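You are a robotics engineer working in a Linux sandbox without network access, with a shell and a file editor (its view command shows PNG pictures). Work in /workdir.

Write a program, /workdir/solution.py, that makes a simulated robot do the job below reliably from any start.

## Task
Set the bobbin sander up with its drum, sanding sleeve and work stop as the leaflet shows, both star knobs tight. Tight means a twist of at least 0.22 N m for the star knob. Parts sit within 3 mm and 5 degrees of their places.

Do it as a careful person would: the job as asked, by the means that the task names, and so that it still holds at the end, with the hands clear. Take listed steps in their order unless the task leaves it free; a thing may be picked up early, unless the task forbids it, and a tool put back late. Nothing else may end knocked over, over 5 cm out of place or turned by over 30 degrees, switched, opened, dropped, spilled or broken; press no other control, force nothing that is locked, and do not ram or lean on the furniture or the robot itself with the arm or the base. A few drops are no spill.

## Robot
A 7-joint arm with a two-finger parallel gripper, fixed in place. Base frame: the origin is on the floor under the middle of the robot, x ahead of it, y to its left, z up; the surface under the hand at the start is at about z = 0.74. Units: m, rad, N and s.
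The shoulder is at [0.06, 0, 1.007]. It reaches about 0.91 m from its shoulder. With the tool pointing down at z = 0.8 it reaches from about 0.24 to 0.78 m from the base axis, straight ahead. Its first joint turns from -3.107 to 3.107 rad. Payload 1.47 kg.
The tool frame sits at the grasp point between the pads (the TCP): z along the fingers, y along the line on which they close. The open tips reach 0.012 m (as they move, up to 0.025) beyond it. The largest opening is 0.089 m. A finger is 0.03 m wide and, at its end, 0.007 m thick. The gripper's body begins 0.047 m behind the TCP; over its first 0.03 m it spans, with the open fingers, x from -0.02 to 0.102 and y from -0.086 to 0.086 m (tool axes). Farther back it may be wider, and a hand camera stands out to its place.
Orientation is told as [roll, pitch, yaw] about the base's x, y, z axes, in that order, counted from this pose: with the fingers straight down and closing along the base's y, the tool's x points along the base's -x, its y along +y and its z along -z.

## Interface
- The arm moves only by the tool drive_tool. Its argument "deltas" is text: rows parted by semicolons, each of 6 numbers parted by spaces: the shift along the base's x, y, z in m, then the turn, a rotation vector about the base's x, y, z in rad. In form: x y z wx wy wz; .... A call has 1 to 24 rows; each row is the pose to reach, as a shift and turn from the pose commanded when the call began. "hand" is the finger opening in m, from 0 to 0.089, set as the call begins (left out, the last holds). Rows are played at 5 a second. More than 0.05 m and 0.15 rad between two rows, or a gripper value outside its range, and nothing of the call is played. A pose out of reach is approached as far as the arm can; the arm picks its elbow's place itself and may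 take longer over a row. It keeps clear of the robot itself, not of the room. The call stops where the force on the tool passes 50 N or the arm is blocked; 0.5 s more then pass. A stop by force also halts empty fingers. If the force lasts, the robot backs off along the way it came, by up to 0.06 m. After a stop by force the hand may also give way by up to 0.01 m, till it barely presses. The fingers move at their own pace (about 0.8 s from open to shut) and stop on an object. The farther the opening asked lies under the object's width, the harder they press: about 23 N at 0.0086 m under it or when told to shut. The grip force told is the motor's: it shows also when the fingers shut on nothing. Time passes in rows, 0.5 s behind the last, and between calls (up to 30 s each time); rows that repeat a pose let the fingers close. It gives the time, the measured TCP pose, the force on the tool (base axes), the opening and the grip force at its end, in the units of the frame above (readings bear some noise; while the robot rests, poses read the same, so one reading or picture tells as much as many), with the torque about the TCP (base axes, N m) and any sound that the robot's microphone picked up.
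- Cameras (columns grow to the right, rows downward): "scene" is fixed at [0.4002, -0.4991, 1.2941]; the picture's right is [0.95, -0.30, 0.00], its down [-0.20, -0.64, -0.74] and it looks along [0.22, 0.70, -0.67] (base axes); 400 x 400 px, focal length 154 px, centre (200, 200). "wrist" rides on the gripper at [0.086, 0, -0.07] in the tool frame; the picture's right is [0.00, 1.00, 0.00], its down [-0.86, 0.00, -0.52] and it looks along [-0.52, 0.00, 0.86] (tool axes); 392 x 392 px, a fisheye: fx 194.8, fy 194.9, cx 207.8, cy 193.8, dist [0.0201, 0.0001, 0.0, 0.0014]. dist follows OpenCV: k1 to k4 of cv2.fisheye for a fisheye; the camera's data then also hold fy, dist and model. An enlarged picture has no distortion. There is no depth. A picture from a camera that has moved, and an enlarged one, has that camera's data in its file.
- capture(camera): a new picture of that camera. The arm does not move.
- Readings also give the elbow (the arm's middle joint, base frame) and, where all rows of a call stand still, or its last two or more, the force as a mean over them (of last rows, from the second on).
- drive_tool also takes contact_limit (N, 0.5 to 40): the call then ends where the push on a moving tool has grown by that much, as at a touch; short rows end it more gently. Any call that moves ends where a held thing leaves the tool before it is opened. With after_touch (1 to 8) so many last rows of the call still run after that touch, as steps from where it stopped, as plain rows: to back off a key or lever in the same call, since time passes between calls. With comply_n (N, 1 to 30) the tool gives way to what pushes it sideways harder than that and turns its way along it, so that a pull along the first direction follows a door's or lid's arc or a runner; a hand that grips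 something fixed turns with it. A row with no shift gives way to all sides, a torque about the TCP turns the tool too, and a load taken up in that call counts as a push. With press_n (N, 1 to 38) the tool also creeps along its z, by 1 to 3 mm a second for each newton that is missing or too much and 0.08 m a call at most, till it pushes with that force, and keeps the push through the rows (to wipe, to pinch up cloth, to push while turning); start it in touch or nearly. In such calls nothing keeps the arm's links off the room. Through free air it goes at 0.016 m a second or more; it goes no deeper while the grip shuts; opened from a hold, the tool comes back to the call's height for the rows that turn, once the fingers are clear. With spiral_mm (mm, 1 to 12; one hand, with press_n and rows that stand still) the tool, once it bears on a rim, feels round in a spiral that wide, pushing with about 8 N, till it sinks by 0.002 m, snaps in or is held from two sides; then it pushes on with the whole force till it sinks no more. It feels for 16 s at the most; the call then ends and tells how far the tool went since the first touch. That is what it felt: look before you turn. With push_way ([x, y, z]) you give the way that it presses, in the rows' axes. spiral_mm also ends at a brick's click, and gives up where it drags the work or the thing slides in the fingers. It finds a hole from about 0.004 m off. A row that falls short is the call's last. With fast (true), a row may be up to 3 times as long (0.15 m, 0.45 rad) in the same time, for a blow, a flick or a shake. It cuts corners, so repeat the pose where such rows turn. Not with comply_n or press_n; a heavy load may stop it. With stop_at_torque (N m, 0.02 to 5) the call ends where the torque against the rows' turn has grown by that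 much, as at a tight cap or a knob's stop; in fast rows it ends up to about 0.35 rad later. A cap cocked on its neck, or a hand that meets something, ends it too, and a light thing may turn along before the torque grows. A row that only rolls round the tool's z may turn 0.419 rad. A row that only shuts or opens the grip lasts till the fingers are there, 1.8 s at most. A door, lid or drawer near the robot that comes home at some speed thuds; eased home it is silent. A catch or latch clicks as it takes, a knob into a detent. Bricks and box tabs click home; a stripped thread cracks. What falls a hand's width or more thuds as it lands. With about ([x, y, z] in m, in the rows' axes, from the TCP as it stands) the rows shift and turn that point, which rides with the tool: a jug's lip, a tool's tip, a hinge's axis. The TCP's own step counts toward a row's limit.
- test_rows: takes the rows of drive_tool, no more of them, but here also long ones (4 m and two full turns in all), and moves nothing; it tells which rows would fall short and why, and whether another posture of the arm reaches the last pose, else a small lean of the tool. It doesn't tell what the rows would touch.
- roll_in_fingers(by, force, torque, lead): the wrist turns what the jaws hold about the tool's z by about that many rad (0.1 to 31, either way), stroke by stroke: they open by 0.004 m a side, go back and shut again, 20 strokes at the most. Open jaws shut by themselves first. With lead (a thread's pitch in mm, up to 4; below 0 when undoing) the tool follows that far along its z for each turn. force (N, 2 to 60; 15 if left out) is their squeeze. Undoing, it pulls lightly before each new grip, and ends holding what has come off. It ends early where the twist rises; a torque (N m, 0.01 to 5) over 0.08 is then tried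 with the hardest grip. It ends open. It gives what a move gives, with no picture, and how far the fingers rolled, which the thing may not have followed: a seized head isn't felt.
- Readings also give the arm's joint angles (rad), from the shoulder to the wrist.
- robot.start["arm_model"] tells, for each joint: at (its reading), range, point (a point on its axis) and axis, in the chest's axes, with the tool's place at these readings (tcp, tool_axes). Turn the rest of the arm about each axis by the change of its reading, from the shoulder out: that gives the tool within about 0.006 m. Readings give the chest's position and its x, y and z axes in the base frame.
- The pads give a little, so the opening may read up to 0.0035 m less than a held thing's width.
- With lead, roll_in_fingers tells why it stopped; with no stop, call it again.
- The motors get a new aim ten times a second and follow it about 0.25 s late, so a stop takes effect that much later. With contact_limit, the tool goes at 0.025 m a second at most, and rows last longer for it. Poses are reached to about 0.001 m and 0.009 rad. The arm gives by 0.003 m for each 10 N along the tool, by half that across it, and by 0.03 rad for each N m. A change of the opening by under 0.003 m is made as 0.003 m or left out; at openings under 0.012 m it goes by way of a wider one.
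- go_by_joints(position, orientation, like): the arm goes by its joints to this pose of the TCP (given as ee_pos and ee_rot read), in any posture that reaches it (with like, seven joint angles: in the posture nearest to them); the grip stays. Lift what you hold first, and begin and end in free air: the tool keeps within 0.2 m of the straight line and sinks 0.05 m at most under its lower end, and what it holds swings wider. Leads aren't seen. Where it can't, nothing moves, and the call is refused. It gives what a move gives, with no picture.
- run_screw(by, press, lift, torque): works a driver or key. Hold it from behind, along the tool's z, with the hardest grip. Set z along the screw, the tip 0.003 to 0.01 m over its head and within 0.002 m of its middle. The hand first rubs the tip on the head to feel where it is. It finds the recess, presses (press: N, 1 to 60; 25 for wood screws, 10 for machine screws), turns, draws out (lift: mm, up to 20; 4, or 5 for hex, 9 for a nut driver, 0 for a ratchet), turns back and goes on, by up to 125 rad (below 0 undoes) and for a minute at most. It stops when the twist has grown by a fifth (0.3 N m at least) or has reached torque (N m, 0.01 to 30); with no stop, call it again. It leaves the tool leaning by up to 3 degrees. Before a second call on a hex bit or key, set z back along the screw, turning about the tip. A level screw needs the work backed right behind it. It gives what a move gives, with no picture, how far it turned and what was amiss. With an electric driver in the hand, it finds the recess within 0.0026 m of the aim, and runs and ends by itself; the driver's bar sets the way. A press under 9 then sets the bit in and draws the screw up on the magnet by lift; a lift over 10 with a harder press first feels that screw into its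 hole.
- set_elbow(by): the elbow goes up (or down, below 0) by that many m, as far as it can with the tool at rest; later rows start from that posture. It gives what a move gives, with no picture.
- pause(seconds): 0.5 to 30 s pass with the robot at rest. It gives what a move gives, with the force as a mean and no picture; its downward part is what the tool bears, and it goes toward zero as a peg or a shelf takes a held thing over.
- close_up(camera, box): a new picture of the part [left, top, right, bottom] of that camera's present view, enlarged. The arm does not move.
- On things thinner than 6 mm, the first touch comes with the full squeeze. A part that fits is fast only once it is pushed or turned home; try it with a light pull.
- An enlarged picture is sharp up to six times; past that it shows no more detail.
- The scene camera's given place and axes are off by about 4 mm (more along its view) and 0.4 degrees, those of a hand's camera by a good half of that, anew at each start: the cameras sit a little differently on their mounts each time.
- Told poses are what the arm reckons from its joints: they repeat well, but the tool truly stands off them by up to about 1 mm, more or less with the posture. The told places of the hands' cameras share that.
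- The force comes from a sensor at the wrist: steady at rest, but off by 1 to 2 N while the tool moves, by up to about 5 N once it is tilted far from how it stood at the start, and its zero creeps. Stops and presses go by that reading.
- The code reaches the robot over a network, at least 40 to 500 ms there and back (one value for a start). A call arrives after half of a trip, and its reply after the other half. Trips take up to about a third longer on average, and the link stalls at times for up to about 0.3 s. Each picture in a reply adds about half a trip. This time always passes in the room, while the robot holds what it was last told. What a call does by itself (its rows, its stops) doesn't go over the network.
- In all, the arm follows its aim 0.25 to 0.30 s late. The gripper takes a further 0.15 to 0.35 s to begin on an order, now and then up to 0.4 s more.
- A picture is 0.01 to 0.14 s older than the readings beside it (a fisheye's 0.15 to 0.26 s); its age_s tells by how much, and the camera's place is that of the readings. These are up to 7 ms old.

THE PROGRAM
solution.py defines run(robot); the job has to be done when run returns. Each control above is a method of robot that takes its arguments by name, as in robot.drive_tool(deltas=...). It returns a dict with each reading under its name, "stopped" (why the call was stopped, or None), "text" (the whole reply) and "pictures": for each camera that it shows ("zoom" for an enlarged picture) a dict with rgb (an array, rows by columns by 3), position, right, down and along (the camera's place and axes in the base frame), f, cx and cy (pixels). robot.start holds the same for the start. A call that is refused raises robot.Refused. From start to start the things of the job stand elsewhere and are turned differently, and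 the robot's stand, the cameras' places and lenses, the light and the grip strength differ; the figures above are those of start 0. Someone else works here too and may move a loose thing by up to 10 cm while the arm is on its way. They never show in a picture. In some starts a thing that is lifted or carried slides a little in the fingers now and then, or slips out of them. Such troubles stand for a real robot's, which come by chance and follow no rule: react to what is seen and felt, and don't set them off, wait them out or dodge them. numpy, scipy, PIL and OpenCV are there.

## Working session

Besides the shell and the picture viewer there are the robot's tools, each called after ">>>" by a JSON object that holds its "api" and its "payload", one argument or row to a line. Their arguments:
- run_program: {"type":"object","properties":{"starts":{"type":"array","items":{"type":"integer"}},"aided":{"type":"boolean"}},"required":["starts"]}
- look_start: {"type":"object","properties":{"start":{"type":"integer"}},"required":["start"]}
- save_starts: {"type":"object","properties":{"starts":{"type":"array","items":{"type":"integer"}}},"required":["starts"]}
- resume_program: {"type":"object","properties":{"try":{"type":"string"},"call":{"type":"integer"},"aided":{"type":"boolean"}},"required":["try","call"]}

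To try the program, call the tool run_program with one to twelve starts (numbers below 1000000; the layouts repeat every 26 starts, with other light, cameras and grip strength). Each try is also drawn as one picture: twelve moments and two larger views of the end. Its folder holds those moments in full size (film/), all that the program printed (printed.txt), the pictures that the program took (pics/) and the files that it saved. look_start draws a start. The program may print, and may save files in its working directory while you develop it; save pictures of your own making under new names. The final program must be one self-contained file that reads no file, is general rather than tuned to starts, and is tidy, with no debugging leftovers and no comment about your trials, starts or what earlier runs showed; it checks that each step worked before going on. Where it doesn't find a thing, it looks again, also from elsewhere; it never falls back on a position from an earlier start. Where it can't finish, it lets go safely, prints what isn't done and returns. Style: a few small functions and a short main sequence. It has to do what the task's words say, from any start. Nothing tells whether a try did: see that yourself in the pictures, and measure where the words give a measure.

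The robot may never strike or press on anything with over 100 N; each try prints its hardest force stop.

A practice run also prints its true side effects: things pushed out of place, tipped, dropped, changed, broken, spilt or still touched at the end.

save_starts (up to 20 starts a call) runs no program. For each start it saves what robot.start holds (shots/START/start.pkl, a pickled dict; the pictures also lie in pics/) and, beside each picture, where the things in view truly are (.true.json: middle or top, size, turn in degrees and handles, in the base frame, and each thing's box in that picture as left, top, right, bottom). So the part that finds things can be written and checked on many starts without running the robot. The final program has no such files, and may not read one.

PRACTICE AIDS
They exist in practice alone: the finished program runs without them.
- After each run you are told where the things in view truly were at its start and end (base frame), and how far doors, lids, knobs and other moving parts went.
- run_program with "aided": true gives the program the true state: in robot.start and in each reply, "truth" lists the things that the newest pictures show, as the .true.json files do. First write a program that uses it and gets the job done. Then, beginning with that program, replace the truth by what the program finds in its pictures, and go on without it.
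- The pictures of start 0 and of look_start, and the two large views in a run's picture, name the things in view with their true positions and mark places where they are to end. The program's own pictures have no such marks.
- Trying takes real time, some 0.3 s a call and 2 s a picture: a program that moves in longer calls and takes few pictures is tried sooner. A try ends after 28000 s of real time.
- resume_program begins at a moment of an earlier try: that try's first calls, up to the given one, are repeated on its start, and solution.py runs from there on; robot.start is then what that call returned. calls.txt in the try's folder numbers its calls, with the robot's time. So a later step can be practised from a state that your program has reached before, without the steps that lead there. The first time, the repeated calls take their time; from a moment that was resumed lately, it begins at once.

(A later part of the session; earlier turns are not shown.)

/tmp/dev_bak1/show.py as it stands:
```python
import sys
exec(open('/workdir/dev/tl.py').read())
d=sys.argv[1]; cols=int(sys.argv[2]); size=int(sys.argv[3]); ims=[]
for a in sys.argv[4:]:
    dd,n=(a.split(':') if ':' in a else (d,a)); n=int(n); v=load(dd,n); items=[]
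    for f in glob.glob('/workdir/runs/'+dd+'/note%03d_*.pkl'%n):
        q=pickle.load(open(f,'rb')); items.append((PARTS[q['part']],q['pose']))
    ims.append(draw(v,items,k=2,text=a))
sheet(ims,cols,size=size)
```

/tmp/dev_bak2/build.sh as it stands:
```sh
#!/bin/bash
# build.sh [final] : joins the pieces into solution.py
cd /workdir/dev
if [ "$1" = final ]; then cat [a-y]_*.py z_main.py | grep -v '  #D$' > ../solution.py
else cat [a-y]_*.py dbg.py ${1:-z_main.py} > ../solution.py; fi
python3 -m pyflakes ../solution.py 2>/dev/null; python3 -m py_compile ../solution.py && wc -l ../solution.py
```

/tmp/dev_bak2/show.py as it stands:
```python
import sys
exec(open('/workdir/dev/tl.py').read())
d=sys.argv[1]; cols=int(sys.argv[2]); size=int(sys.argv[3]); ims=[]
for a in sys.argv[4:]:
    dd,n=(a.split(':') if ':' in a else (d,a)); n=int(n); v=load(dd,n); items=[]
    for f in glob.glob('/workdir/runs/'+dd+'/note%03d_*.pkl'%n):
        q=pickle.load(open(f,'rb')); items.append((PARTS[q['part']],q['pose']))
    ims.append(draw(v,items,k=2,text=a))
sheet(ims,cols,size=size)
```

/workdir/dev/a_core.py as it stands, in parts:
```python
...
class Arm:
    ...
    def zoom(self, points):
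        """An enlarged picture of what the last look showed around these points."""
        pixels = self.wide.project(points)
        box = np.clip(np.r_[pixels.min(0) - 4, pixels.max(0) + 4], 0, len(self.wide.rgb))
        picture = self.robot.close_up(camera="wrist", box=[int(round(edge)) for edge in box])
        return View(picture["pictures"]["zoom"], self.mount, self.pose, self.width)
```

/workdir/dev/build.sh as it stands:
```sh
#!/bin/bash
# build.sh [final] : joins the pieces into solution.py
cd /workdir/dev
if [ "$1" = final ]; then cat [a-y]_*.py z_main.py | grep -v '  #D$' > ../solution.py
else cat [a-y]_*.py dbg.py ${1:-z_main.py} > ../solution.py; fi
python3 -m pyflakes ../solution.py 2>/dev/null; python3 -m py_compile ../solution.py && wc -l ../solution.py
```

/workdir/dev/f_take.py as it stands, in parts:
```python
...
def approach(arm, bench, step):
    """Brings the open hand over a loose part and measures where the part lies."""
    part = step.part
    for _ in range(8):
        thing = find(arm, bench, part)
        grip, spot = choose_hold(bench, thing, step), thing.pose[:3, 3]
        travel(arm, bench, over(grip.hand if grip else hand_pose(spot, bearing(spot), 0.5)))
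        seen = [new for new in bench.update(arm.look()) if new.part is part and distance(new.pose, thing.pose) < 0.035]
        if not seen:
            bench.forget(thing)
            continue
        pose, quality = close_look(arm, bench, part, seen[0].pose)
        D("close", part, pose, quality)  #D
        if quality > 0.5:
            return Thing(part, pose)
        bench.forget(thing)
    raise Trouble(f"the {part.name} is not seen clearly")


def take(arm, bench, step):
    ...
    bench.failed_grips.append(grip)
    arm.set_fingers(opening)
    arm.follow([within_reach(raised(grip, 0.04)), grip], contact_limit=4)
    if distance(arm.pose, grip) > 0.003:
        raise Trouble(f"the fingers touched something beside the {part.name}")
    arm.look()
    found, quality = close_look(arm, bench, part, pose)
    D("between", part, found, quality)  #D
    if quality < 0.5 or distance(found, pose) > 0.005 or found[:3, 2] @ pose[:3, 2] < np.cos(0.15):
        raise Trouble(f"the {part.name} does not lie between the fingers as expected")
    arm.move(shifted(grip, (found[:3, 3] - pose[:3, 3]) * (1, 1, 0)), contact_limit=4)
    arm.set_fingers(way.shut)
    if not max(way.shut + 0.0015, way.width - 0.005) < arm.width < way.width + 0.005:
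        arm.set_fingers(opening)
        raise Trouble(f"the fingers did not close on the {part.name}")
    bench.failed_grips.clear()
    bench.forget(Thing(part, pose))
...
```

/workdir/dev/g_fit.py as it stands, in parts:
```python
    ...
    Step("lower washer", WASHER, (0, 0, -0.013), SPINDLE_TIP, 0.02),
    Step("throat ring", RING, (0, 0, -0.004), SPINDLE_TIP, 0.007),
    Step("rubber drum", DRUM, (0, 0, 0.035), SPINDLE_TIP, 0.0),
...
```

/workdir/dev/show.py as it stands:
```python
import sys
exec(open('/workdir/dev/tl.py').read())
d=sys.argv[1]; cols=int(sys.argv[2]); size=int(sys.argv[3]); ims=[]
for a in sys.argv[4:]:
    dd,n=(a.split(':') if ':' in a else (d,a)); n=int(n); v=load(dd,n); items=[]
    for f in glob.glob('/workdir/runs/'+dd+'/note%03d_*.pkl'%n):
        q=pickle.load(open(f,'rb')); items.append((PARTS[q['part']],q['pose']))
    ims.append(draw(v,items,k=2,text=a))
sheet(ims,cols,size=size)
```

```bash
cd /workdir; dev/lg 019_start3 "left" 75 | grep -v "pause\|NOTE" | cut -c1-200 | head -48
```

```text
    left 0.4 try 0 [ 0.3 -0.2 -0.4]
    held throat ring @32 [0.6047 0.0106 0.779 ] q=0.83 tilt=[-0.4 -0.2] off=[-0.1 -0.6  0. ] rot=[ 0.2 -0.2 -0. ] | true [0.606, 0.011, 0.779] tilt 1 yaw -102.0 err=[-1.3 -0.4 -0. ]
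    line_up 0.5 0.007 [-0.192  -0.754   0.4908]
  #33 drive {'cl': 4, 'n': 2} t=187.1 p=[0.5973, -0.0282, 0.7969] r=[-0.002, 0.799, -3.14] F=[-0.3, -0.1, 0.3] w=0.016 g=20.1 stopped in row 2: CONTACT
    left 3.4 try 0 [-0.3 -0.1  0.3]
    lowered throat ring @35 [0.6034 0.0083 0.7703] q=0.00 tilt=[0.1 0.1] | true [0.604, 0.009, 0.77] tilt 0 yaw -102.0 err=[-0.6 -0.7  0.3]
  #36 drive {'hand': 0.025, 'n': 6} t=190.6 p=[0.5974, -0.0282, 0.7969] r=[-0.002, 0.799, -3.14] F=[-0.1, -0.1, -0.6] w=0.0252 g=0.1
  #37 drive {'n': 4} t=192.0 p=[0.5968, -0.0279, 0.9055] r=[-0.002, 0.797, -3.14] F=[0.1, 0.1, -0.7] w=0.0252 g=0.0 
  #38 drive {'hand': 0.089, 'n': 12} t=195.0 p=[0.5098, -0.0237, 1.1002] r=[0.002, 0.703, 3.088] F=[0.3, -0.4, -0.4] w=0.0885 g=0.1 
  #39 go_by {} t=196.9 p=[0.4795, -0.0223, 1.0994] r=[0.003, 0.347, 3.089] F=[0.4, -0.2, -0.5] w=0.0885 g=0.2 
  #40 drive {'hand': 0.089, 'n': 11} t=199.7 p=[0.6046, 0.011, 0.9306] r=[-0.002, 0.002, -3.121] F=[0.1, -0.2, -0.1] w=0.0885 g=0.0 
    check throat ring @44 [0.6048 0.0105 0.7638] q=0.52 tilt=[0.  0.1] off=[ 0.2 -0.5  3.3] rot=[-0.1  0.   0. ] | true [0.604, 0.008, 0.767] tilt 7 yaw -102.0 err=[ 0.8  2.5 -3.2]
    colour 0.93
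    tilted [-0.0009 -0.0019  0.0065] [2.7541 6.4044] 0.8456207513809204
  #45 drive {'hand': 0.089, 'n': 12} t=205.5 p=[0.5825, -0.0255, 0.9231] r=[-0.004, 0.804, 2.733] F=[0.6, -0.3, -0.6] w=0.0885 g=0.1 
  #46 drive {'hand': 0, 'n': 6} t=208.3 p=[0.5825, -0.0255, 0.9228] r=[-0.004, 0.804, 2.733] F=[0.2, -0.4, -0.4] w=0.0 g=20.1
  #47 drive {'cl': 8, 'n': 14} t=214.3 p=[0.5849, -0.0202, 0.793] r=[0.005, 0.803, 2.74] F=[-1.2, -1.1, 4.5] w=0.0 g=20.3 
  #48 drive {'n': 4} t=215.8 p=[0.5812, -0.0253, 0.8897] r=[0.0, 0.794, 2.735] F=[-0.5, -0.5, -0.8] w=0.0 g=20.0 
  #49 drive {'n': 2} t=216.8 p=[0.5815, -0.0246, 0.9239] r=[0.0, 0.796, 2.735] F=[0.0, -0.5, -0.6] w=0.0 g=20.8 
  #50 drive {'hand': 0.089, 'n': 13} t=220.0 p=[0.5095, -0.0214, 1.1006] r=[0.0, 0.702, 3.096] F=[0.6, -0.2, -0.7] w=0.0888 g=0.0 
  #51 go_by {} t=221.4 p=[0.4792, -0.0198, 1.0996] r=[0.002, 0.353, 3.089] F=[0.1, -0.2, -0.1] w=0.0888 g=0.1 
  #52 drive {'hand': 0.089, 'n': 11} t=224.2 p=[0.6048, 0.011, 0.9297] r=[-0.005, -0.002, -3.117] F=[0.5, -0.3, -0.2] w=0.0888 g=0.2 
    check throat ring @56 [0.6045 0.0107 0.7618] q=0.90 tilt=[0.1 0. ] off=[ 0.  -0.2  1.2] rot=[-0.   0.1  0. ] | true [0.605, 0.01, 0.762] tilt 0 yaw -102.0 err=[-0.5  0.7 -0.2]
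    colour 0.93
    tilted [ 0.0012 -0.0002  0.006 ] [-5.1023 -0.3857] 0.822156548500061
```

```bash
cd /workdir; sed -i 's/SPINDLE_TIP, 0.007),/SPINDLE_TIP, 0.008),/' dev/g_fit.py; grep -h "^    \(close\|between\|held\) " runs/01[56]*/log.txt | awk '{for(i=1;i<=NF;i++) if($i ~ /^q=/) q=substr($i,3); k=$1" "$2; if(!(k in m)||q<m[k]) m[k]=q; s[k]+=q; n[k]++} END{for(k in m) print k, m[k], s[k]/n[k], n[k]}' | sort; grep "close star\|between star" runs/01[56]*/log.txt | cut -c1-120 | sort -t= -k2 | head -4;  python3 dev/show.py 016_start6 3 400 441 446 440
```

```text
between rubber 0.84 0.881111 9
between sanding 0.82 0.89 7
between star 0.68 0.769333 15
between throat 0.88 0.93125 8
between washer 0.65 0.840667 15
between work 0.81 0.872857 7
close rubber 0.81 0.883333 9
close sanding 0.77 0.892857 7
close star 0.40 0.523846 26
close throat 0.94 0.96375 8
close washer 0.63 0.768667 15
close work 0.81 0.8625 8
held rubber 0.69 0.816667 15
held sanding 0.68 0.825455 11
held star 0.88 0.898421 19
held throat 0.79 0.92 22
held washer 0.82 0.915652 23
held work 0.88 0.904615 13
runs/016_start6/log.txt:    close star knob @294 [0.7296 0.0904 0.7535] q=0.40 tilt=[-0. -0.] | true [0.729, 0.09, 0.753
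runs/016_start5/log.txt:    close star knob @371 [ 0.6357 -0.3289  0.7535] q=0.46 tilt=[-0.  0.] | true [0.635, -0.33, 0
runs/016_start6/log.txt:    close star knob @417 [0.7298 0.0902 0.7535] q=0.46 tilt=[-0. -0.] | true [0.729, 0.09, 0.753
runs/016_start6/log.txt:    close star knob @289 [0.4848 0.1467 0.7535] q=0.47 tilt=[-0. -0.] | true [0.484, 0.146, 0.75
```

View /tmp/a.png

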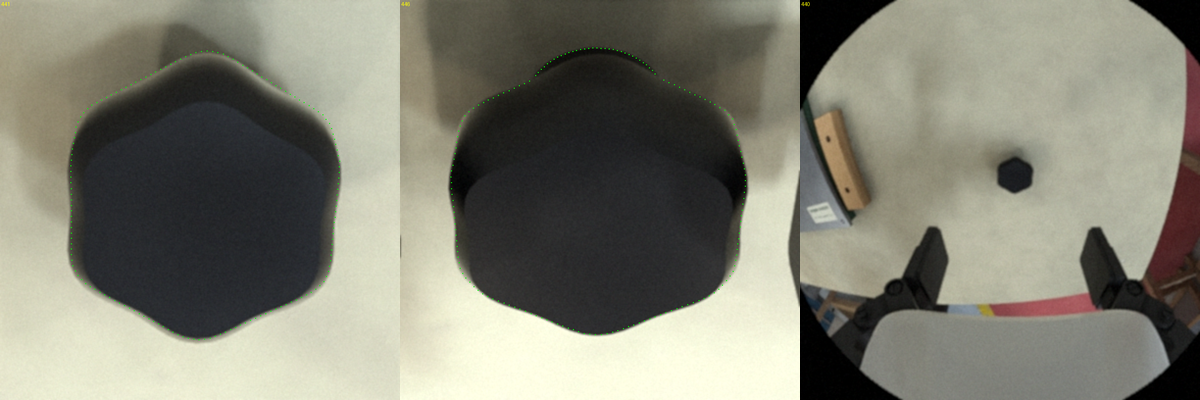

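```bash
cd /workdir; python3 - <<'E'
def sub(f,a,b):
    s=open('dev/'+f).read(); assert s.count(a)==1,(f,a,s.count(a)); open('dev/'+f,'w').write(s.replace(a,b))
sub('a_core.py','''        box = np.clip(np.r_[pixels.min(0) - 4, pixels.max(0) + 4], 0, len(self.wide.rgb))
''','''        middle, half = (pixels.min(0) + pixels.max(0)) / 2, np.maximum(np.ptp(pixels, axis=0) / 2 + 4, 50)
        box = np.clip(np.r_[middle - half, middle + half], 0, len(self.wide.rgb))
''')
sub('f_take.py','if quality > 0.5:','if quality > 0.45:')
sub('f_take.py','if quality < 0.5 or','if quality < 0.45 or')
E
dev/build.sh
```

```text
1433 ../solution.py
```

>>> {"api": "run_program", "payload": {
  "starts": [7,8,9,10,12,13,14,15],
  "aided": true
}}

```text
start 7: the program ran to its end; ended at 1068 s after 448 calls; force stops 0; side effects: none; picture: runs/020_start7/film.png
truly, at the start (base frame, m): drum washer middle [0.577, 0.403, 0.765], turned -65.0 degrees; throat ring middle [0.684, 0.404, 0.766], turned -65.0 degrees; rubber drum middle [0.596, -0.152, 0.785], turned -95.0 degrees; sanding sleeve middle [0.488, -0.298, 0.785], turned 107.0 degrees; drum washer middle [0.614, 0.323, 0.765], turned -65.0 degrees; work stop middle [0.447, -0.11, 0.751], turned 136.0 degrees; star knob middle [0.691, -0.223, 0.753], turned -161.0 degrees; star knob middle [0.288, -0.181, 0.753], turned 106.0 degrees
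truly, at the end (base frame, m): drum washer middle [0.555, 0.111, 0.849], turned -84.0 degrees; throat ring middle [0.555, 0.11, 0.762], turned -96.0 degrees; sanding sleeve middle [0.555, 0.11, 0.801], turned 156.0 degrees; work stop middle [0.556, 0.211, 0.777], turned 90.0 degrees; star knob middle [0.555, 0.11, 0.865], turned -125.0 degrees; star knob middle [0.517, 0.21, 0.801], turned 135.0 degrees; parts board middle [0.645, 0.386, 0.753], turned -65.0 degrees; leaflet middle [0.831, 0.048, 0.873], turned -93.0 degrees
The sander is set up.

start 8: the program ran to its end; ended at 1034 s after 443 calls; force stops 0; side effects: none; picture: runs/020_start8/film.png
truly, at the start (base frame, m): drum washer middle [0.5, 0.276, 0.765], turned -82.0 degrees; throat ring middle [0.602, 0.245, 0.766], turned -82.0 degrees; rubber drum middle [0.557, -0.431, 0.785], turned 165.0 degrees; sanding sleeve middle [0.413, -0.076, 0.785], turned -109.0 degrees; drum washer middle [0.512, 0.189, 0.765], turned -82.0 degrees; work stop middle [0.5, -0.247, 0.751], turned -100.0 degrees; star knob middle [0.517, -0.326, 0.753], turned 109.0 degrees; star knob middle [0.693, -0.292, 0.753], turned 160.0 degrees
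truly, at the end (base frame, m): drum washer middle [0.605, -0.039, 0.849], turned -111.0 degrees; throat ring middle [0.605, -0.04, 0.762], turned -101.0 degrees; sanding sleeve middle [0.604, -0.04, 0.801], turned -102.0 degrees; work stop middle [0.604, 0.061, 0.777], turned -90.0 degrees; star knob middle [0.567, 0.06, 0.801], turned 114.0 degrees; star knob middle [0.605, -0.04, 0.865], turned 146.0 degrees; parts board middle [0.56, 0.24, 0.753], turned -82.0 degrees; leaflet middle [0.868, 0.03, 0.873], turned -106.0 degrees
The sander is set up.

start 9: the program ran to its end; ended at 1808 s after 874 calls; force stops 0; side effects: none; picture: runs/020_start9/film.png
truly, at the start (base frame, m): drum washer middle [0.423, 0.42, 0.765], turned -111.0 degrees; throat ring middle [0.497, 0.344, 0.766], turned -111.0 degrees; rubber drum middle [0.412, -0.108, 0.785], turned 93.0 degrees; sanding sleeve middle [0.682, -0.099, 0.785], turned 153.0 degrees; drum washer middle [0.39, 0.338, 0.765], turned -111.0 degrees; work stop middle [0.544, -0.09, 0.751], turned 77.0 degrees; star knob middle [0.582, -0.172, 0.753], turned -9.0 degrees; star knob middle [0.362, 0.071, 0.753], turned -122.0 degrees
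truly, at the end (base frame, m): drum washer middle [0.423, 0.42, 0.765], turned -111.0 degrees; throat ring middle [0.555, 0.11, 0.762], turned -82.0 degrees; rubber drum middle [0.41, -0.027, 0.764], turned -178.0 degrees; sanding sleeve middle [0.682, -0.099, 0.785], turned 153.0 degrees; drum washer middle [0.555, 0.11, 0.753], turned -144.0 degrees; work stop middle [0.544, -0.09, 0.751], turned 77.0 degrees; star knob middle [0.582, -0.172, 0.753], turned -9.0 degrees; star knob middle [0.362, 0.071, 0.753], turned -122.0 degrees
Trying again, as the rubber drum is not seen clearly.
Trying again, as the rubber drum is not seen clearly.
Trying again, as the rubber drum is not seen clearly.
Trying again, as the rubber drum is not seen clearly.
Trying again, as the rubber drum is not seen clearly.
Trying again, as the rubber drum is not seen clearly.
Trying again, as the rubber drum is not seen clearly.
Trying again, as the rubber drum is not seen clearly.
Trying again, as the rubber drum is not seen clearly.
Stopped, as the rubber drum could not be fitted. Not done: rubber drum, sanding sleeve, upper washer, spindle's star knob, work stop, stud's star knob

start 10: the program ran to its end; ended at 1406 s after 589 calls; force stops 0; side effects: none; picture: runs/020_start10/film.png
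truly, at the start (base frame, m): drum washer middle [0.048, 0.662, 0.765], turned -39.0 degrees; throat ring middle [0.143, 0.71, 0.766], turned -39.0 degrees; rubber drum middle [0.322, 0.198, 0.785], turned -121.0 degrees; sanding sleeve middle [0.631, 0.413, 0.785], turned -40.0 degrees; drum washer middle [0.117, 0.607, 0.765], turned -39.0 degrees; work stop middle [0.262, 0.334, 0.751], turned -127.0 degrees; star knob middle [0.463, 0.237, 0.753], turned 164.0 degrees; star knob middle [0.76, 0.461, 0.753], turned -45.0 degrees; parts board middle [0.117, 0.677, 0.753], turned -39.0 degrees
truly, at the end (base frame, m): throat ring middle [0.385, 0.541, 0.762], turned -73.0 degrees; sanding sleeve middle [0.385, 0.541, 0.801], turned -14.0 degrees; drum washer middle [0.385, 0.541, 0.849], turned -100.0 degrees; work stop middle [0.314, 0.612, 0.777], turned 135.0 degrees; star knob middle [0.385, 0.541, 0.865], turned 155.0 degrees; star knob middle [0.288, 0.585, 0.801], turned -3.0 degrees; parts board middle [0.117, 0.677, 0.753], turned -39.0 degrees; leaflet middle [0.513, 0.804, 0.873], turned -56.0 degrees
Trying again, as the washer slipped out of the fingers.
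Trying again, as the washer does not lie between the fingers as expected.
Trying again, as the work stop does not lie between the fingers as expected.
Trying again, as the arm stopped on its way: it fell short.
Trying again, as the stud's star knob needs another hold.
The sander is set up.

start 12: the program ran to its end; ended at 1200 s after 500 calls; force stops 0; side effects: none; picture: runs/020_start12/film.png
truly, at the start (base frame, m): drum washer middle [0.595, 0.404, 0.765], turned -89.0 degrees; throat ring middle [0.693, 0.361, 0.766], turned -89.0 degrees; rubber drum middle [0.587, -0.12, 0.785], turned 179.0 degrees; sanding sleeve middle [0.533, -0.252, 0.785], turned -104.0 degrees; drum washer middle [0.596, 0.316, 0.765], turned -89.0 degrees; work stop middle [0.368, -0.192, 0.751], turned 132.0 degrees; star knob middle [0.41, -0.343, 0.753], turned -77.0 degrees; star knob middle [0.716, -0.231, 0.753], turned -149.0 degrees
truly, at the end (base frame, m): drum washer middle [0.605, 0.06, 0.849], turned -179.0 degrees; throat ring middle [0.605, 0.06, 0.762], turned -141.0 degrees; sanding sleeve middle [0.605, 0.06, 0.801], turned -81.0 degrees; work stop middle [0.605, 0.16, 0.777], turned 90.0 degrees; star knob middle [0.567, 0.16, 0.801], turned -47.0 degrees; star knob middle [0.605, 0.06, 0.865], turned -180.0 degrees; parts board middle [0.65, 0.361, 0.753], turned -89.0 degrees; leaflet middle [0.889, 0.076, 0.873], turned -80.0 degrees
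The sander is set up.

start 13: the program ran to its end; ended at 1074 s after 423 calls; force stops 0; side effects: none; picture: runs/020_start13/film.png
truly, at the start (base frame, m): drum washer middle [0.522, 0.401, 0.765], turned -59.0 degrees; throat ring middle [0.627, 0.413, 0.766], turned -59.0 degrees; rubber drum middle [0.727, -0.236, 0.785], turned 34.0 degrees; sanding sleeve middle [0.275, -0.207, 0.785], turned -146.0 degrees; drum washer middle [0.567, 0.326, 0.765], turned -59.0 degrees; work stop middle [0.439, -0.129, 0.751], turned 171.0 degrees; star knob middle [0.514, -0.283, 0.753], turned 108.0 degrees; star knob middle [0.564, -0.092, 0.753], turned -142.0 degrees
truly, at the end (base frame, m): throat ring middle [0.555, 0.11, 0.762], turned -80.0 degrees; sanding sleeve middle [0.556, 0.11, 0.801], turned -86.0 degrees; drum washer middle [0.555, 0.11, 0.849], turned -69.0 degrees; work stop middle [0.555, 0.21, 0.777], turned -90.0 degrees; star knob middle [0.517, 0.21, 0.801], turned 134.0 degrees; star knob middle [0.555, 0.11, 0.865], turned -126.0 degrees; parts board middle [0.591, 0.391, 0.753], turned -59.0 degrees; leaflet middle [0.824, 0.151, 0.873], turned -91.0 degrees
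The sander is set up.

start 14: the program ran to its end; ended at 1219 s after 675 calls; force stops 0; side effects: none; picture: runs/020_start14/film.png
truly, at the start (base frame, m): drum washer middle [0.447, 0.309, 0.765], turned -62.0 degrees; throat ring middle [0.554, 0.315, 0.766], turned -62.0 degrees; rubber drum middle [0.487, -0.21, 0.785], turned 77.0 degrees; sanding sleeve middle [0.765, -0.288, 0.785], turned -62.0 degrees; drum washer middle [0.488, 0.231, 0.765], turned -62.0 degrees; work stop middle [0.648, -0.162, 0.751], turned 86.0 degrees; star knob middle [0.459, -0.055, 0.753], turned -97.0 degrees; star knob middle [0.345, -0.222, 0.753], turned -84.0 degrees
truly, at the end (base frame, m): drum washer middle [0.605, 0.01, 0.849], turned -139.0 degrees; throat ring middle [0.605, 0.01, 0.762], turned -137.0 degrees; sanding sleeve middle [0.605, 0.01, 0.801], turned -42.0 degrees; work stop middle [0.647, -0.154, 0.751], turned 90.0 degrees; star knob middle [0.605, 0.01, 0.865], turned -148.0 degrees; star knob middle [0.345, -0.222, 0.753], turned -84.0 degrees; leaflet middle [0.866, 0.101, 0.873], turned -98.0 degrees
Trying again, as the lower washer does not go on.
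Trying again, as the fingers did not close on the work stop.
Trying again, as the fingers did not close on the work stop.
Trying again, as the fingers did not close on the work stop.
Trying again, as the work stop does not lie between the fingers as expected.
Trying again, as the work stop does not lie between the fingers as expected.
Trying again, as the work stop does not lie between the fingers as expected.
Trying again, as the work stop does not lie between the fingers as expected.
Trying again, as the fingers did not close on the work stop.
Trying again, as the fingers did not close on the work stop.
Stopped, as the work stop could not be fitted. Not done: work stop, stud's star knob

start 15: the program ran to its end; ended at 1115 s after 421 calls; force stops 0; side effects: none; picture: runs/020_start15/film.png
truly, at the start (base frame, m): drum washer middle [0.136, 0.648, 0.765], turned -45.0 degrees; throat ring middle [0.236, 0.684, 0.766], turned -45.0 degrees; rubber drum middle [0.474, 0.168, 0.785], turned -70.0 degrees; sanding sleeve middle [0.657, 0.221, 0.785], turned -95.0 degrees; drum washer middle [0.198, 0.585, 0.765], turned -45.0 degrees; work stop middle [0.618, 0.393, 0.751], turned -137.0 degrees; star knob middle [0.51, 0.349, 0.753], turned 110.0 degrees; star knob middle [0.752, 0.157, 0.753], turned -137.0 degrees; parts board middle [0.206, 0.655, 0.753], turned -45.0 degrees
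truly, at the end (base frame, m): drum washer middle [0.456, 0.541, 0.849], turned -90.0 degrees; throat ring middle [0.456, 0.541, 0.762], turned -60.0 degrees; sanding sleeve middle [0.457, 0.541, 0.801], turned -83.0 degrees; work stop middle [0.385, 0.612, 0.777], turned -45.0 degrees; star knob middle [0.456, 0.541, 0.865], turned 10.0 degrees; star knob middle [0.359, 0.585, 0.801], turned -61.0 degrees; parts board middle [0.206, 0.655, 0.753], turned -45.0 degrees; leaflet middle [0.605, 0.732, 0.873], turned -32.0 degrees
The sander is set up.
```

```bash
cd /workdir; dev/lg 020_start9 "STEP rubber" 40 | grep -v "pause\|NOTE" | cut -c1-190 | head -24; grep -n "rubber drum" runs/020_start9/log.txt | grep "spot\|NOTE" | head -12
```

```text
STEP rubber drum
    hold rubber drum 0.0 [ 0.3679 -0.2992  0.8239 -0.0498 -0.0001 -0.    ] (0.07,) 0.35
  #123 drive {'hand': 0.089, 'n': 19} t=245.7 p=[0.4119, -0.1087, 0.8736] r=[-0.003, 0.004, 2.796] F=[0.3, -0.7, 0.0] w=0.0889 g=0.0 
    spot work stop [ 0.5427 -0.0892  0.7508] 1.0 0.76 0.92 True
    spot rubber drum [ 0.409  -0.0272  0.7639] 0.0 0.83 0.89 True
    spot washer [ 0.468  -0.0148  0.7732] 1.0 0.52 0.33 False
    hold rubber drum 2.1 [ 0.3582 -0.1966  0.7684 -1.3218 -0.6708  0.    ] (0.07,) 0.296
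  #127 drive {'hand': 0.089, 'n': 17} t=254.0 p=[0.4111, -0.0703, 0.8787] r=[0.002, -0.668, 1.618] F=[0.0, -0.7, 0.1] w=0.0889 g=0.1 
    spot work stop [ 0.5432 -0.0887  0.7509] 1.0 0.71 0.94 True
    spot star knob [ 0.4062 -0.0645  0.7535] 1.0 0.63 0.34 False
  #130 drive {'hand': 0.089, 'n': 20} t=260.9 p=[0.4891, -0.164, 1.0598] r=[-0.002, 0.441, 2.77] F=[-0.1, -0.6, 0.3] w=0.0889 g=0.1 
  #131 drive {'hand': 0.089, 'n': 1} t=261.8 p=[0.4897, -0.1655, 1.0597] r=[0.003, 0.454, 2.779] F=[0.4, -0.7, 0.1] w=0.0889 g=0.0 
    spot work stop [ 0.5425 -0.0906  0.751 ] 1.0 0.79 0.92 True
    spot sanding sleeve [ 0.6806 -0.0988  0.7848] 1.0 0.9 0.98 True
    spot rubber drum [ 0.4089 -0.0277  0.764 ] 0.0 0.75 0.83 True
    spot star knob [ 0.5812 -0.1714  0.7535] 1.0 0.98 1.0 True
    spot washer [ 1.008  -0.3079  0.7438] 1.0 0.6 0.41 False
    hold rubber drum 2.1 [ 0.3576 -0.1982  0.7685 -1.3341 -0.6708  0.    ] (0.07,) 0.298
  #134 drive {'hand': 0.089, 'n': 20} t=271.5 p=[0.4105, -0.0706, 0.8879] r=[-0.004, -0.67, 1.611] F=[-0.2, -0.5, 0.1] w=0.0889 g=0.0 
  #135 drive {'hand': 0.089, 'n': 1} t=272.5 p=[0.4098, -0.0699, 0.8781] r=[-0.002, -0.67, 1.613] F=[-0.2, -1.0, 0.4] w=0.0889 g=0.0 
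    spot work stop [ 0.523  -0.0844  0.7509] 1.0 0.67 0.63 True
    spot star knob [ 0.4053 -0.0651  0.7535] 1.0 0.63 0.36 False
  #139 drive {'hand': 0.089, 'n': 20} t=280.6 p=[0.4898, -0.1647, 1.0588] r=[0.003, 0.447, 2.77] F=[0.1, -0.8, 0.0] w=0.0889 g=0.0 
  #140 drive {'hand': 0.089, 'n': 1} t=281.7 p=[0.4899, -0.165, 1.0607] r=[0.003, 0.448, 2.777] F=[0.3, -0.8, 0.2] w=0.0889 g=0.1 
49:    spot rubber drum [ 0.4116 -0.1085  0.785 ] 1.0 0.94 1.0 True
188:    spot rubber drum [ 0.409  -0.0272  0.7639] 0.0 0.83 0.89 True
202:    spot rubber drum [ 0.4089 -0.0277  0.764 ] 0.0 0.75 0.83 True
219:    spot rubber drum [ 0.4086 -0.0278  0.764 ] 0.0 0.78 0.88 True
236:    spot rubber drum [ 0.4089 -0.0277  0.764 ] 0.0 0.79 0.84 True
254:    spot rubber drum [ 0.409  -0.0274  0.764 ] 0.0 0.72 0.82 True
271:    spot rubber drum [ 0.409  -0.0278  0.764 ] 0.0 0.74 0.84 True
288:    spot rubber drum [ 0.4089 -0.0278  0.764 ] 0.0 0.77 0.85 True
304:    NOTE rubber drum [0.41, -0.027, 0.764] tilt 90
305:    NOTE rubber drum [0.41, -0.027, 0.764] tilt 90
329:    spot rubber drum [ 0.4088 -0.0276  0.764 ] 0.0 0.78 0.84 True
347:    spot rubber drum [ 0.409  -0.0277  0.764 ] 0.0 0.8 0.82 True
```

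```bash
cd /workdir; dev/lg 020_start14 "STEP lower" 90 | grep -v "pause\|NOTE" | cut -c1-190 | grep -v "drive {'n'" | head -40;  dev/lg 020_start14 "STEP work" 44 | grep -v "pause\|NOTE" | cut -c1-190
```

```text
STEP lower washer
    hold washer 0.0 [ 0.4825  0.4987  0.7804 -0.3242  0.7     0.    ] (0.068,) 0.364
  #38 drive {'hand': 0.089, 'n': 12} t=60.9 p=[0.4836, 0.2307, 0.8785] r=[-0.005, 0.707, -2.964] F=[-0.1, 0.1, 0.4] w=0.0887 g=0.0 
    spot throat ring [0.5538 0.3142 0.7647] 1.0 0.92 0.95 True
    spot star knob [ 0.4602 -0.0364  0.7535] 1.0 0.66 0.47 False
    spot washer [0.4884 0.2303 0.7658] 1.0 0.82 0.8 True
    close washer @42 [0.4882 0.2298 0.765 ] q=0.88 tilt=[ 0. -0.] | true [0.488, 0.231, 0.765] tilt 0 yaw -62.0 err=[ 0.2 -1.2  0. ]
    hold washer 0.0 [ 0.4834  0.4968  0.7841 -0.6714  0.7    -0.    ] (0.068,) 0.341
  #43 drive {'hand': 0.089, 'n': 12} t=67.5 p=[0.4559, 0.2158, 1.0999] r=[0.004, 0.696, -2.646] F=[-0.1, 0.3, 0.3] w=0.0887 g=0.0 
  #44 go_by {} t=68.9 p=[0.4293, 0.2003, 1.1001] r=[0.002, 0.351, -2.644] F=[-0.3, 0.0, 0.1] w=0.0887 g=0.1 
  #45 drive {'hand': 0.089, 'n': 11} t=71.9 p=[0.4847, 0.2307, 0.878] r=[0.002, 0.698, 2.974] F=[-0.6, 0.5, 0.4] w=0.0887 g=0.1 
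  #46 drive {'hand': 0.068, 'n': 6} t=74.3 p=[0.4847, 0.2307, 0.8779] r=[0.002, 0.698, 2.974] F=[-0.8, 0.4, 0.3] w=0.068 g=0.2
  #47 drive {'cl': 4, 'n': 4} t=78.6 p=[0.4847, 0.2305, 0.7843] r=[0.0, 0.698, 2.964] F=[-0.8, 0.2, 0.4] w=0.068 g=0.1 
    between washer @51 [0.4879 0.2301 0.765 ] q=0.82 tilt=[ 0.8 -0.6] | true [0.488, 0.231, 0.765] tilt 0 yaw -62.0 err=[-0.1 -0.9  0. ]
  #52 drive {'cl': 4, 'n': 1} t=83.0 p=[0.485, 0.231, 0.784] r=[-0.009, 0.702, 2.958] F=[-0.5, 0.7, 0.3] w=0.068 g=0.1 
  #53 drive {'hand': 0.043, 'n': 6} t=85.6 p=[0.485, 0.2309, 0.784] r=[-0.011, 0.702, 2.958] F=[-0.4, 0.2, 0.5] w=0.0527 g=25.6
  #55 drive {'cl': 10, 'n': 20} t=102.1 p=[0.5447, 0.0231, 0.8975] r=[0.003, 0.695, 3.129] F=[-1.3, 0.9, -2.4] w=0.0517 g=23.8 
  #56 drive {'cl': 10, 'n': 3} t=105.2 p=[0.5999, 0.0105, 0.8934] r=[0.002, 0.7, -3.136] F=[-2.9, 0.9, -5.4] w=0.0517 g=23.5 
    held washer @61 [0.6086 0.0096 0.8809] q=0.84 tilt=[ 0.1 -0.1] off=[ 5.2 -0.8  5.5] rot=[ 0.2  0.2 -0. ] | true [0.607, 0.011, 0.878] tilt 3 yaw -45.0 err=[ 1.6 -1.4  2.9]
    line_up 7.05 0.008 [-2.4806 -0.0336 -4.2432]
  #62 drive {'cl': 4, 'n': 1} t=109.9 p=[0.5969, 0.0114, 0.8917] r=[0.004, 0.705, -3.141] F=[0.1, 0.6, -0.3] w=0.0517 g=23.2 stopped in row 1: CONTACT
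    held washer @66 [0.6007 0.01   0.8714] q=0.79 tilt=[-15.4   1.1] off=[-4.4  0.4 -7.2] rot=[ -1.1 -15.5   0.2] | true [0.601, 0.011, 0.871] tilt 13 yaw -46.0 err=[-0.3 -1.   0.4]
    line_up 3.89 0.272 [ 0.4816 -0.6089  0.0179]
  #67 drive {'cl': 4, 'n': 3} t=114.5 p=[0.6058, 0.0101, 0.8973] r=[-0.014, 0.436, 3.129] F=[-0.1, 1.2, -0.8] w=0.0517 g=23.2 
    held washer @71 [0.6044 0.0099 0.8753] q=0.81 tilt=[-0.5  1.1] off=[-0.3  0.  -0.9] rot=[-1.  -0.3  0. ] | true [0.606, 0.01, 0.876] tilt 2 yaw -46.0 err=[-1.6 -0.1 -0.7]
    line_up 0.32 0.022 [ 0.5298 -0.4347 -0.0219]
  #72 drive {'cl': 4, 'n': 1} t=118.0 p=[0.6066, 0.0091, 0.8988] r=[-0.037, 0.427, 3.119] F=[-0.2, 0.5, -1.1] w=0.0517 g=23.6 
    held washer @75 [0.605  0.0093 0.8767] q=0.82 tilt=[0.1 0.3] off=[ 0.2 -0.2 -0.2] rot=[-0.4  0.  -0. ] | true [0.606, 0.01, 0.877] tilt 3 yaw -46.0 err=[-1.  -0.7 -0.3]
    line_up 0.63 0.006 [ 0.427  -0.4217 -0.0131]
  #76 drive {'cl': 4, 'n': 11} t=121.5 p=[0.6064, 0.0088, 0.8724] r=[-0.037, 0.427, 3.119] F=[0.0, 0.4, -1.0] w=0.0517 g=22.9 stopped in row 4: CONTACT
    left 79.7 try 0 [ 0.   0.4 -1. ]
  #77 drive {'cl': 4, 'n': 8} t=124.7 p=[0.606, 0.009, 0.8179] r=[-0.046, 0.433, 3.115] F=[-1.9, 0.7, 0.2] w=0.0517 g=23.3 stopped in row 7: CONTACT
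    left 25.2 try 0 [-1.9  0.7  0.2]
  #78 drive {'cl': 4, 'n': 3} t=125.7 p=[0.606, 0.0087, 0.8179] r=[-0.046, 0.433, 3.115] F=[-2.9, -0.4, 1.3] w=0.0517 g=23.3 stopped in row 1: CONTACT
    left 25.2 try 0 [-2.9 -0.4  1.3]
  #80 drive {'cl': 4, 'n': 3} t=127.7 p=[0.6065, 0.0089, 0.8182] r=[-0.044, 0.43, 3.115] F=[-1.1, 0.0, -0.3] w=0.0517 g=23.1 stopped in row 2: CONTACT
    left 25.5 try 1 [-1.1  0.  -0.3]
  #82 drive {'cl': 4, 'n': 3} t=129.8 p=[0.6058, 0.0094, 0.818] r=[-0.04, 0.433, 3.117] F=[-0.5, 0.0, -0.5] w=0.0517 g=23.4 stopped in row 2: CONTACT
    left 25.3 try 2 [-0.5  0.  -0.5]
  #84 drive {'cl': 4, 'n': 3} t=131.8 p=[0.6065, 0.0094, 0.8182] r=[-0.044, 0.424, 3.115] F=[-2.3, -1.6, 0.3] w=0.0517 g=22.8 stopped in row 2: CONTACT
STEP work stop
    hold work stop 13.3 [ 0.6322 -0.2778  0.7877  0.207   0.35   -0.45  ] (0.058,) 0.132
  #428 drive {'hand': 0.089, 'n': 15} t=865.0 p=[0.6685, -0.1732, 0.8869] r=[-0.445, 0.344, 3.073] F=[-0.1, -0.1, 1.0] w=0.0884 g=0.1 
    spot work stop [ 0.6461 -0.1609  0.7509] 1.0 0.85 0.57 True
    spot star knob [ 0.6505 -0.0652  0.7795] 1.0 0.64 0.57 False
    close work stop @431 [ 0.6455 -0.1601  0.7473] q=0.93 tilt=[ 0.9 -5.5] | true [0.648, -0.162, 0.751] tilt 0 yaw 86.0 err=[-2.5  1.9 -3.7]
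    hold work stop 12.6 [ 0.6093 -0.2902  0.7839  0.1413  0.6731 -0.5722] (0.058,) 0.194
  #432 drive {'hand': 0.089, 'n': 6} t=869.0 p=[0.6439, -0.1748, 0.8876] r=[-0.574, 0.677, 2.993] F=[-0.5, 0.0, 1.1] w=0.0884 g=0.0 
  #433 drive {'hand': 0.058, 'n': 6} t=871.4 p=[0.644, -0.1748, 0.8877] r=[-0.574, 0.677, 2.993] F=[-0.4, -0.1, 1.1] w=0.0575 g=0.0
  #434 drive {'cl': 4, 'n': 4} t=876.1 p=[0.6436, -0.1739, 0.7842] r=[-0.574, 0.677, 2.995] F=[-0.4, 0.1, 1.1] w=0.0575 g=0.1 
    between work stop @438 [ 0.647  -0.1622  0.751 ] q=0.92 tilt=[ 0.1 -1.2] | true [0.648, -0.162, 0.751] tilt 0 yaw 86.0 err=[-1.  -0.2  0. ]
  #439 drive {'cl': 4, 'n': 1} t=879.6 p=[0.6449, -0.1767, 0.7837] r=[-0.567, 0.665, 2.998] F=[-0.8, 0.1, 0.9] w=0.0575 g=0.0 
  #440 drive {'hand': 0.027, 'n': 6} t=881.8 p=[0.6449, -0.1769, 0.7837] r=[-0.567, 0.665, 2.998] F=[-0.6, -0.1, 0.7] w=0.0265 g=0.2
  #441 drive {'hand': 0.058, 'n': 6} t=884.2 p=[0.6449, -0.1769, 0.7837] r=[-0.567, 0.665, 2.998] F=[-0.6, 0.1, 0.8] w=0.0575 g=0.0
TROUBLE the fingers did not close on the work stop
  #446 drive {'n': 3} t=887.9 p=[0.6447, -0.1766, 0.8846] r=[-0.567, 0.667, 2.997] F=[-0.4, 0.4, 0.8] w=0.0575 g=0.1 
  #447 drive {'hand': 0.089, 'n': 14} t=891.3 p=[0.4908, -0.1306, 1.1] r=[-0.007, 0.708, 2.843] F=[-0.5, 0.6, 0.4] w=0.0884 g=0.1 
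  #448 go_by {} t=892.7 p=[0.4617, -0.1215, 1.0999] r=[-0.002, 0.351, 2.848] F=[-0.9, 0.3, 0.5] w=0.0884 g=0.0 
  #449 drive {'hand': 0.089, 'n': 20} t=897.4 p=[0.6039, 0.1098, 0.93] r=[0.002, 0.0, -2.944] F=[-0.4, 0.5, 0.5] w=0.0884 g=0.1 
    check work stop @453 [0.6037 0.1095 0.7779] q=0.06 tilt=[-0. -0.] off=[-0.6 -0.2  1.6] rot=[ 0.  -0.   0.3] | true [0.647, -0.158, 0.751] tilt 0 yaw 87.0 err=[-43.3 267.5  26.9]
    colour 0.0
  #454 drive {'hand': 0.089, 'n': 9} t=902.1 p=[0.6045, 0.1099, 0.9294] r=[0.002, 0.002, -2.342] F=[-0.9, 0.5, 0.2] w=0.0884 g=0.0 
    check work stop @457 [0.6042 0.1097 0.7762] q=0.05 tilt=[-0. -0.] off=[ 0.1 -0.4 -0.2] rot=[ 0.  -0.  -0.8] | true [0.647, -0.158, 0.751] tilt 0 yaw 87.0 err=[-42.8 267.7  25.2]
    colour 0.0
    spot work stop [0.5038 0.3209 0.751 ] 1.0 0.51 0.21 False
    hold work stop 13.3 [ 0.6187 -0.2819  0.7876  0.2226  0.35   -0.4502] (0.058,) 0.143
  #458 drive {'hand': 0.089, 'n': 20} t=908.8 p=[0.6548, -0.1715, 0.8894] r=[-0.454, 0.347, 3.086] F=[-0.4, 0.2, 0.5] w=0.0884 g=0.0 
  #459 drive {'hand': 0.089, 'n': 1} t=909.5 p=[0.6541, -0.173, 0.887] r=[-0.448, 0.354, 3.077] F=[-0.4, 0.2, 0.7] w=0.0884 g=0.0 
    spot work stop [ 0.6464 -0.156   0.7509] 1.0 0.9 0.67 True
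    spot star knob [ 0.6504 -0.0645  0.7796] 1.0 0.56 0.42 False
    close work stop @462 [ 0.6463 -0.1579  0.751 ] q=0.90 tilt=[-0.8 -1.3] | true [0.647, -0.158, 0.751] tilt 0 yaw 87.0 err=[-0.7  0.1  0. ]
    hold work stop 12.1 [ 0.6166 -0.2733  0.7856  0.2061  0.3623 -0.3249] (0.058,) 0.164
  #463 drive {'hand': 0.089, 'n': 4} t=913.3 p=[0.6537, -0.1661, 0.8851] r=[-0.326, 0.361, 3.08] F=[-0.3, 0.2, 0.8] w=0.0884 g=0.0 
  #464 drive {'hand': 0.058, 'n': 6} t=915.7 p=[0.6537, -0.1662, 0.8851] r=[-0.326, 0.361, 3.08] F=[-0.5, 0.1, 0.7] w=0.0575 g=0.1
```

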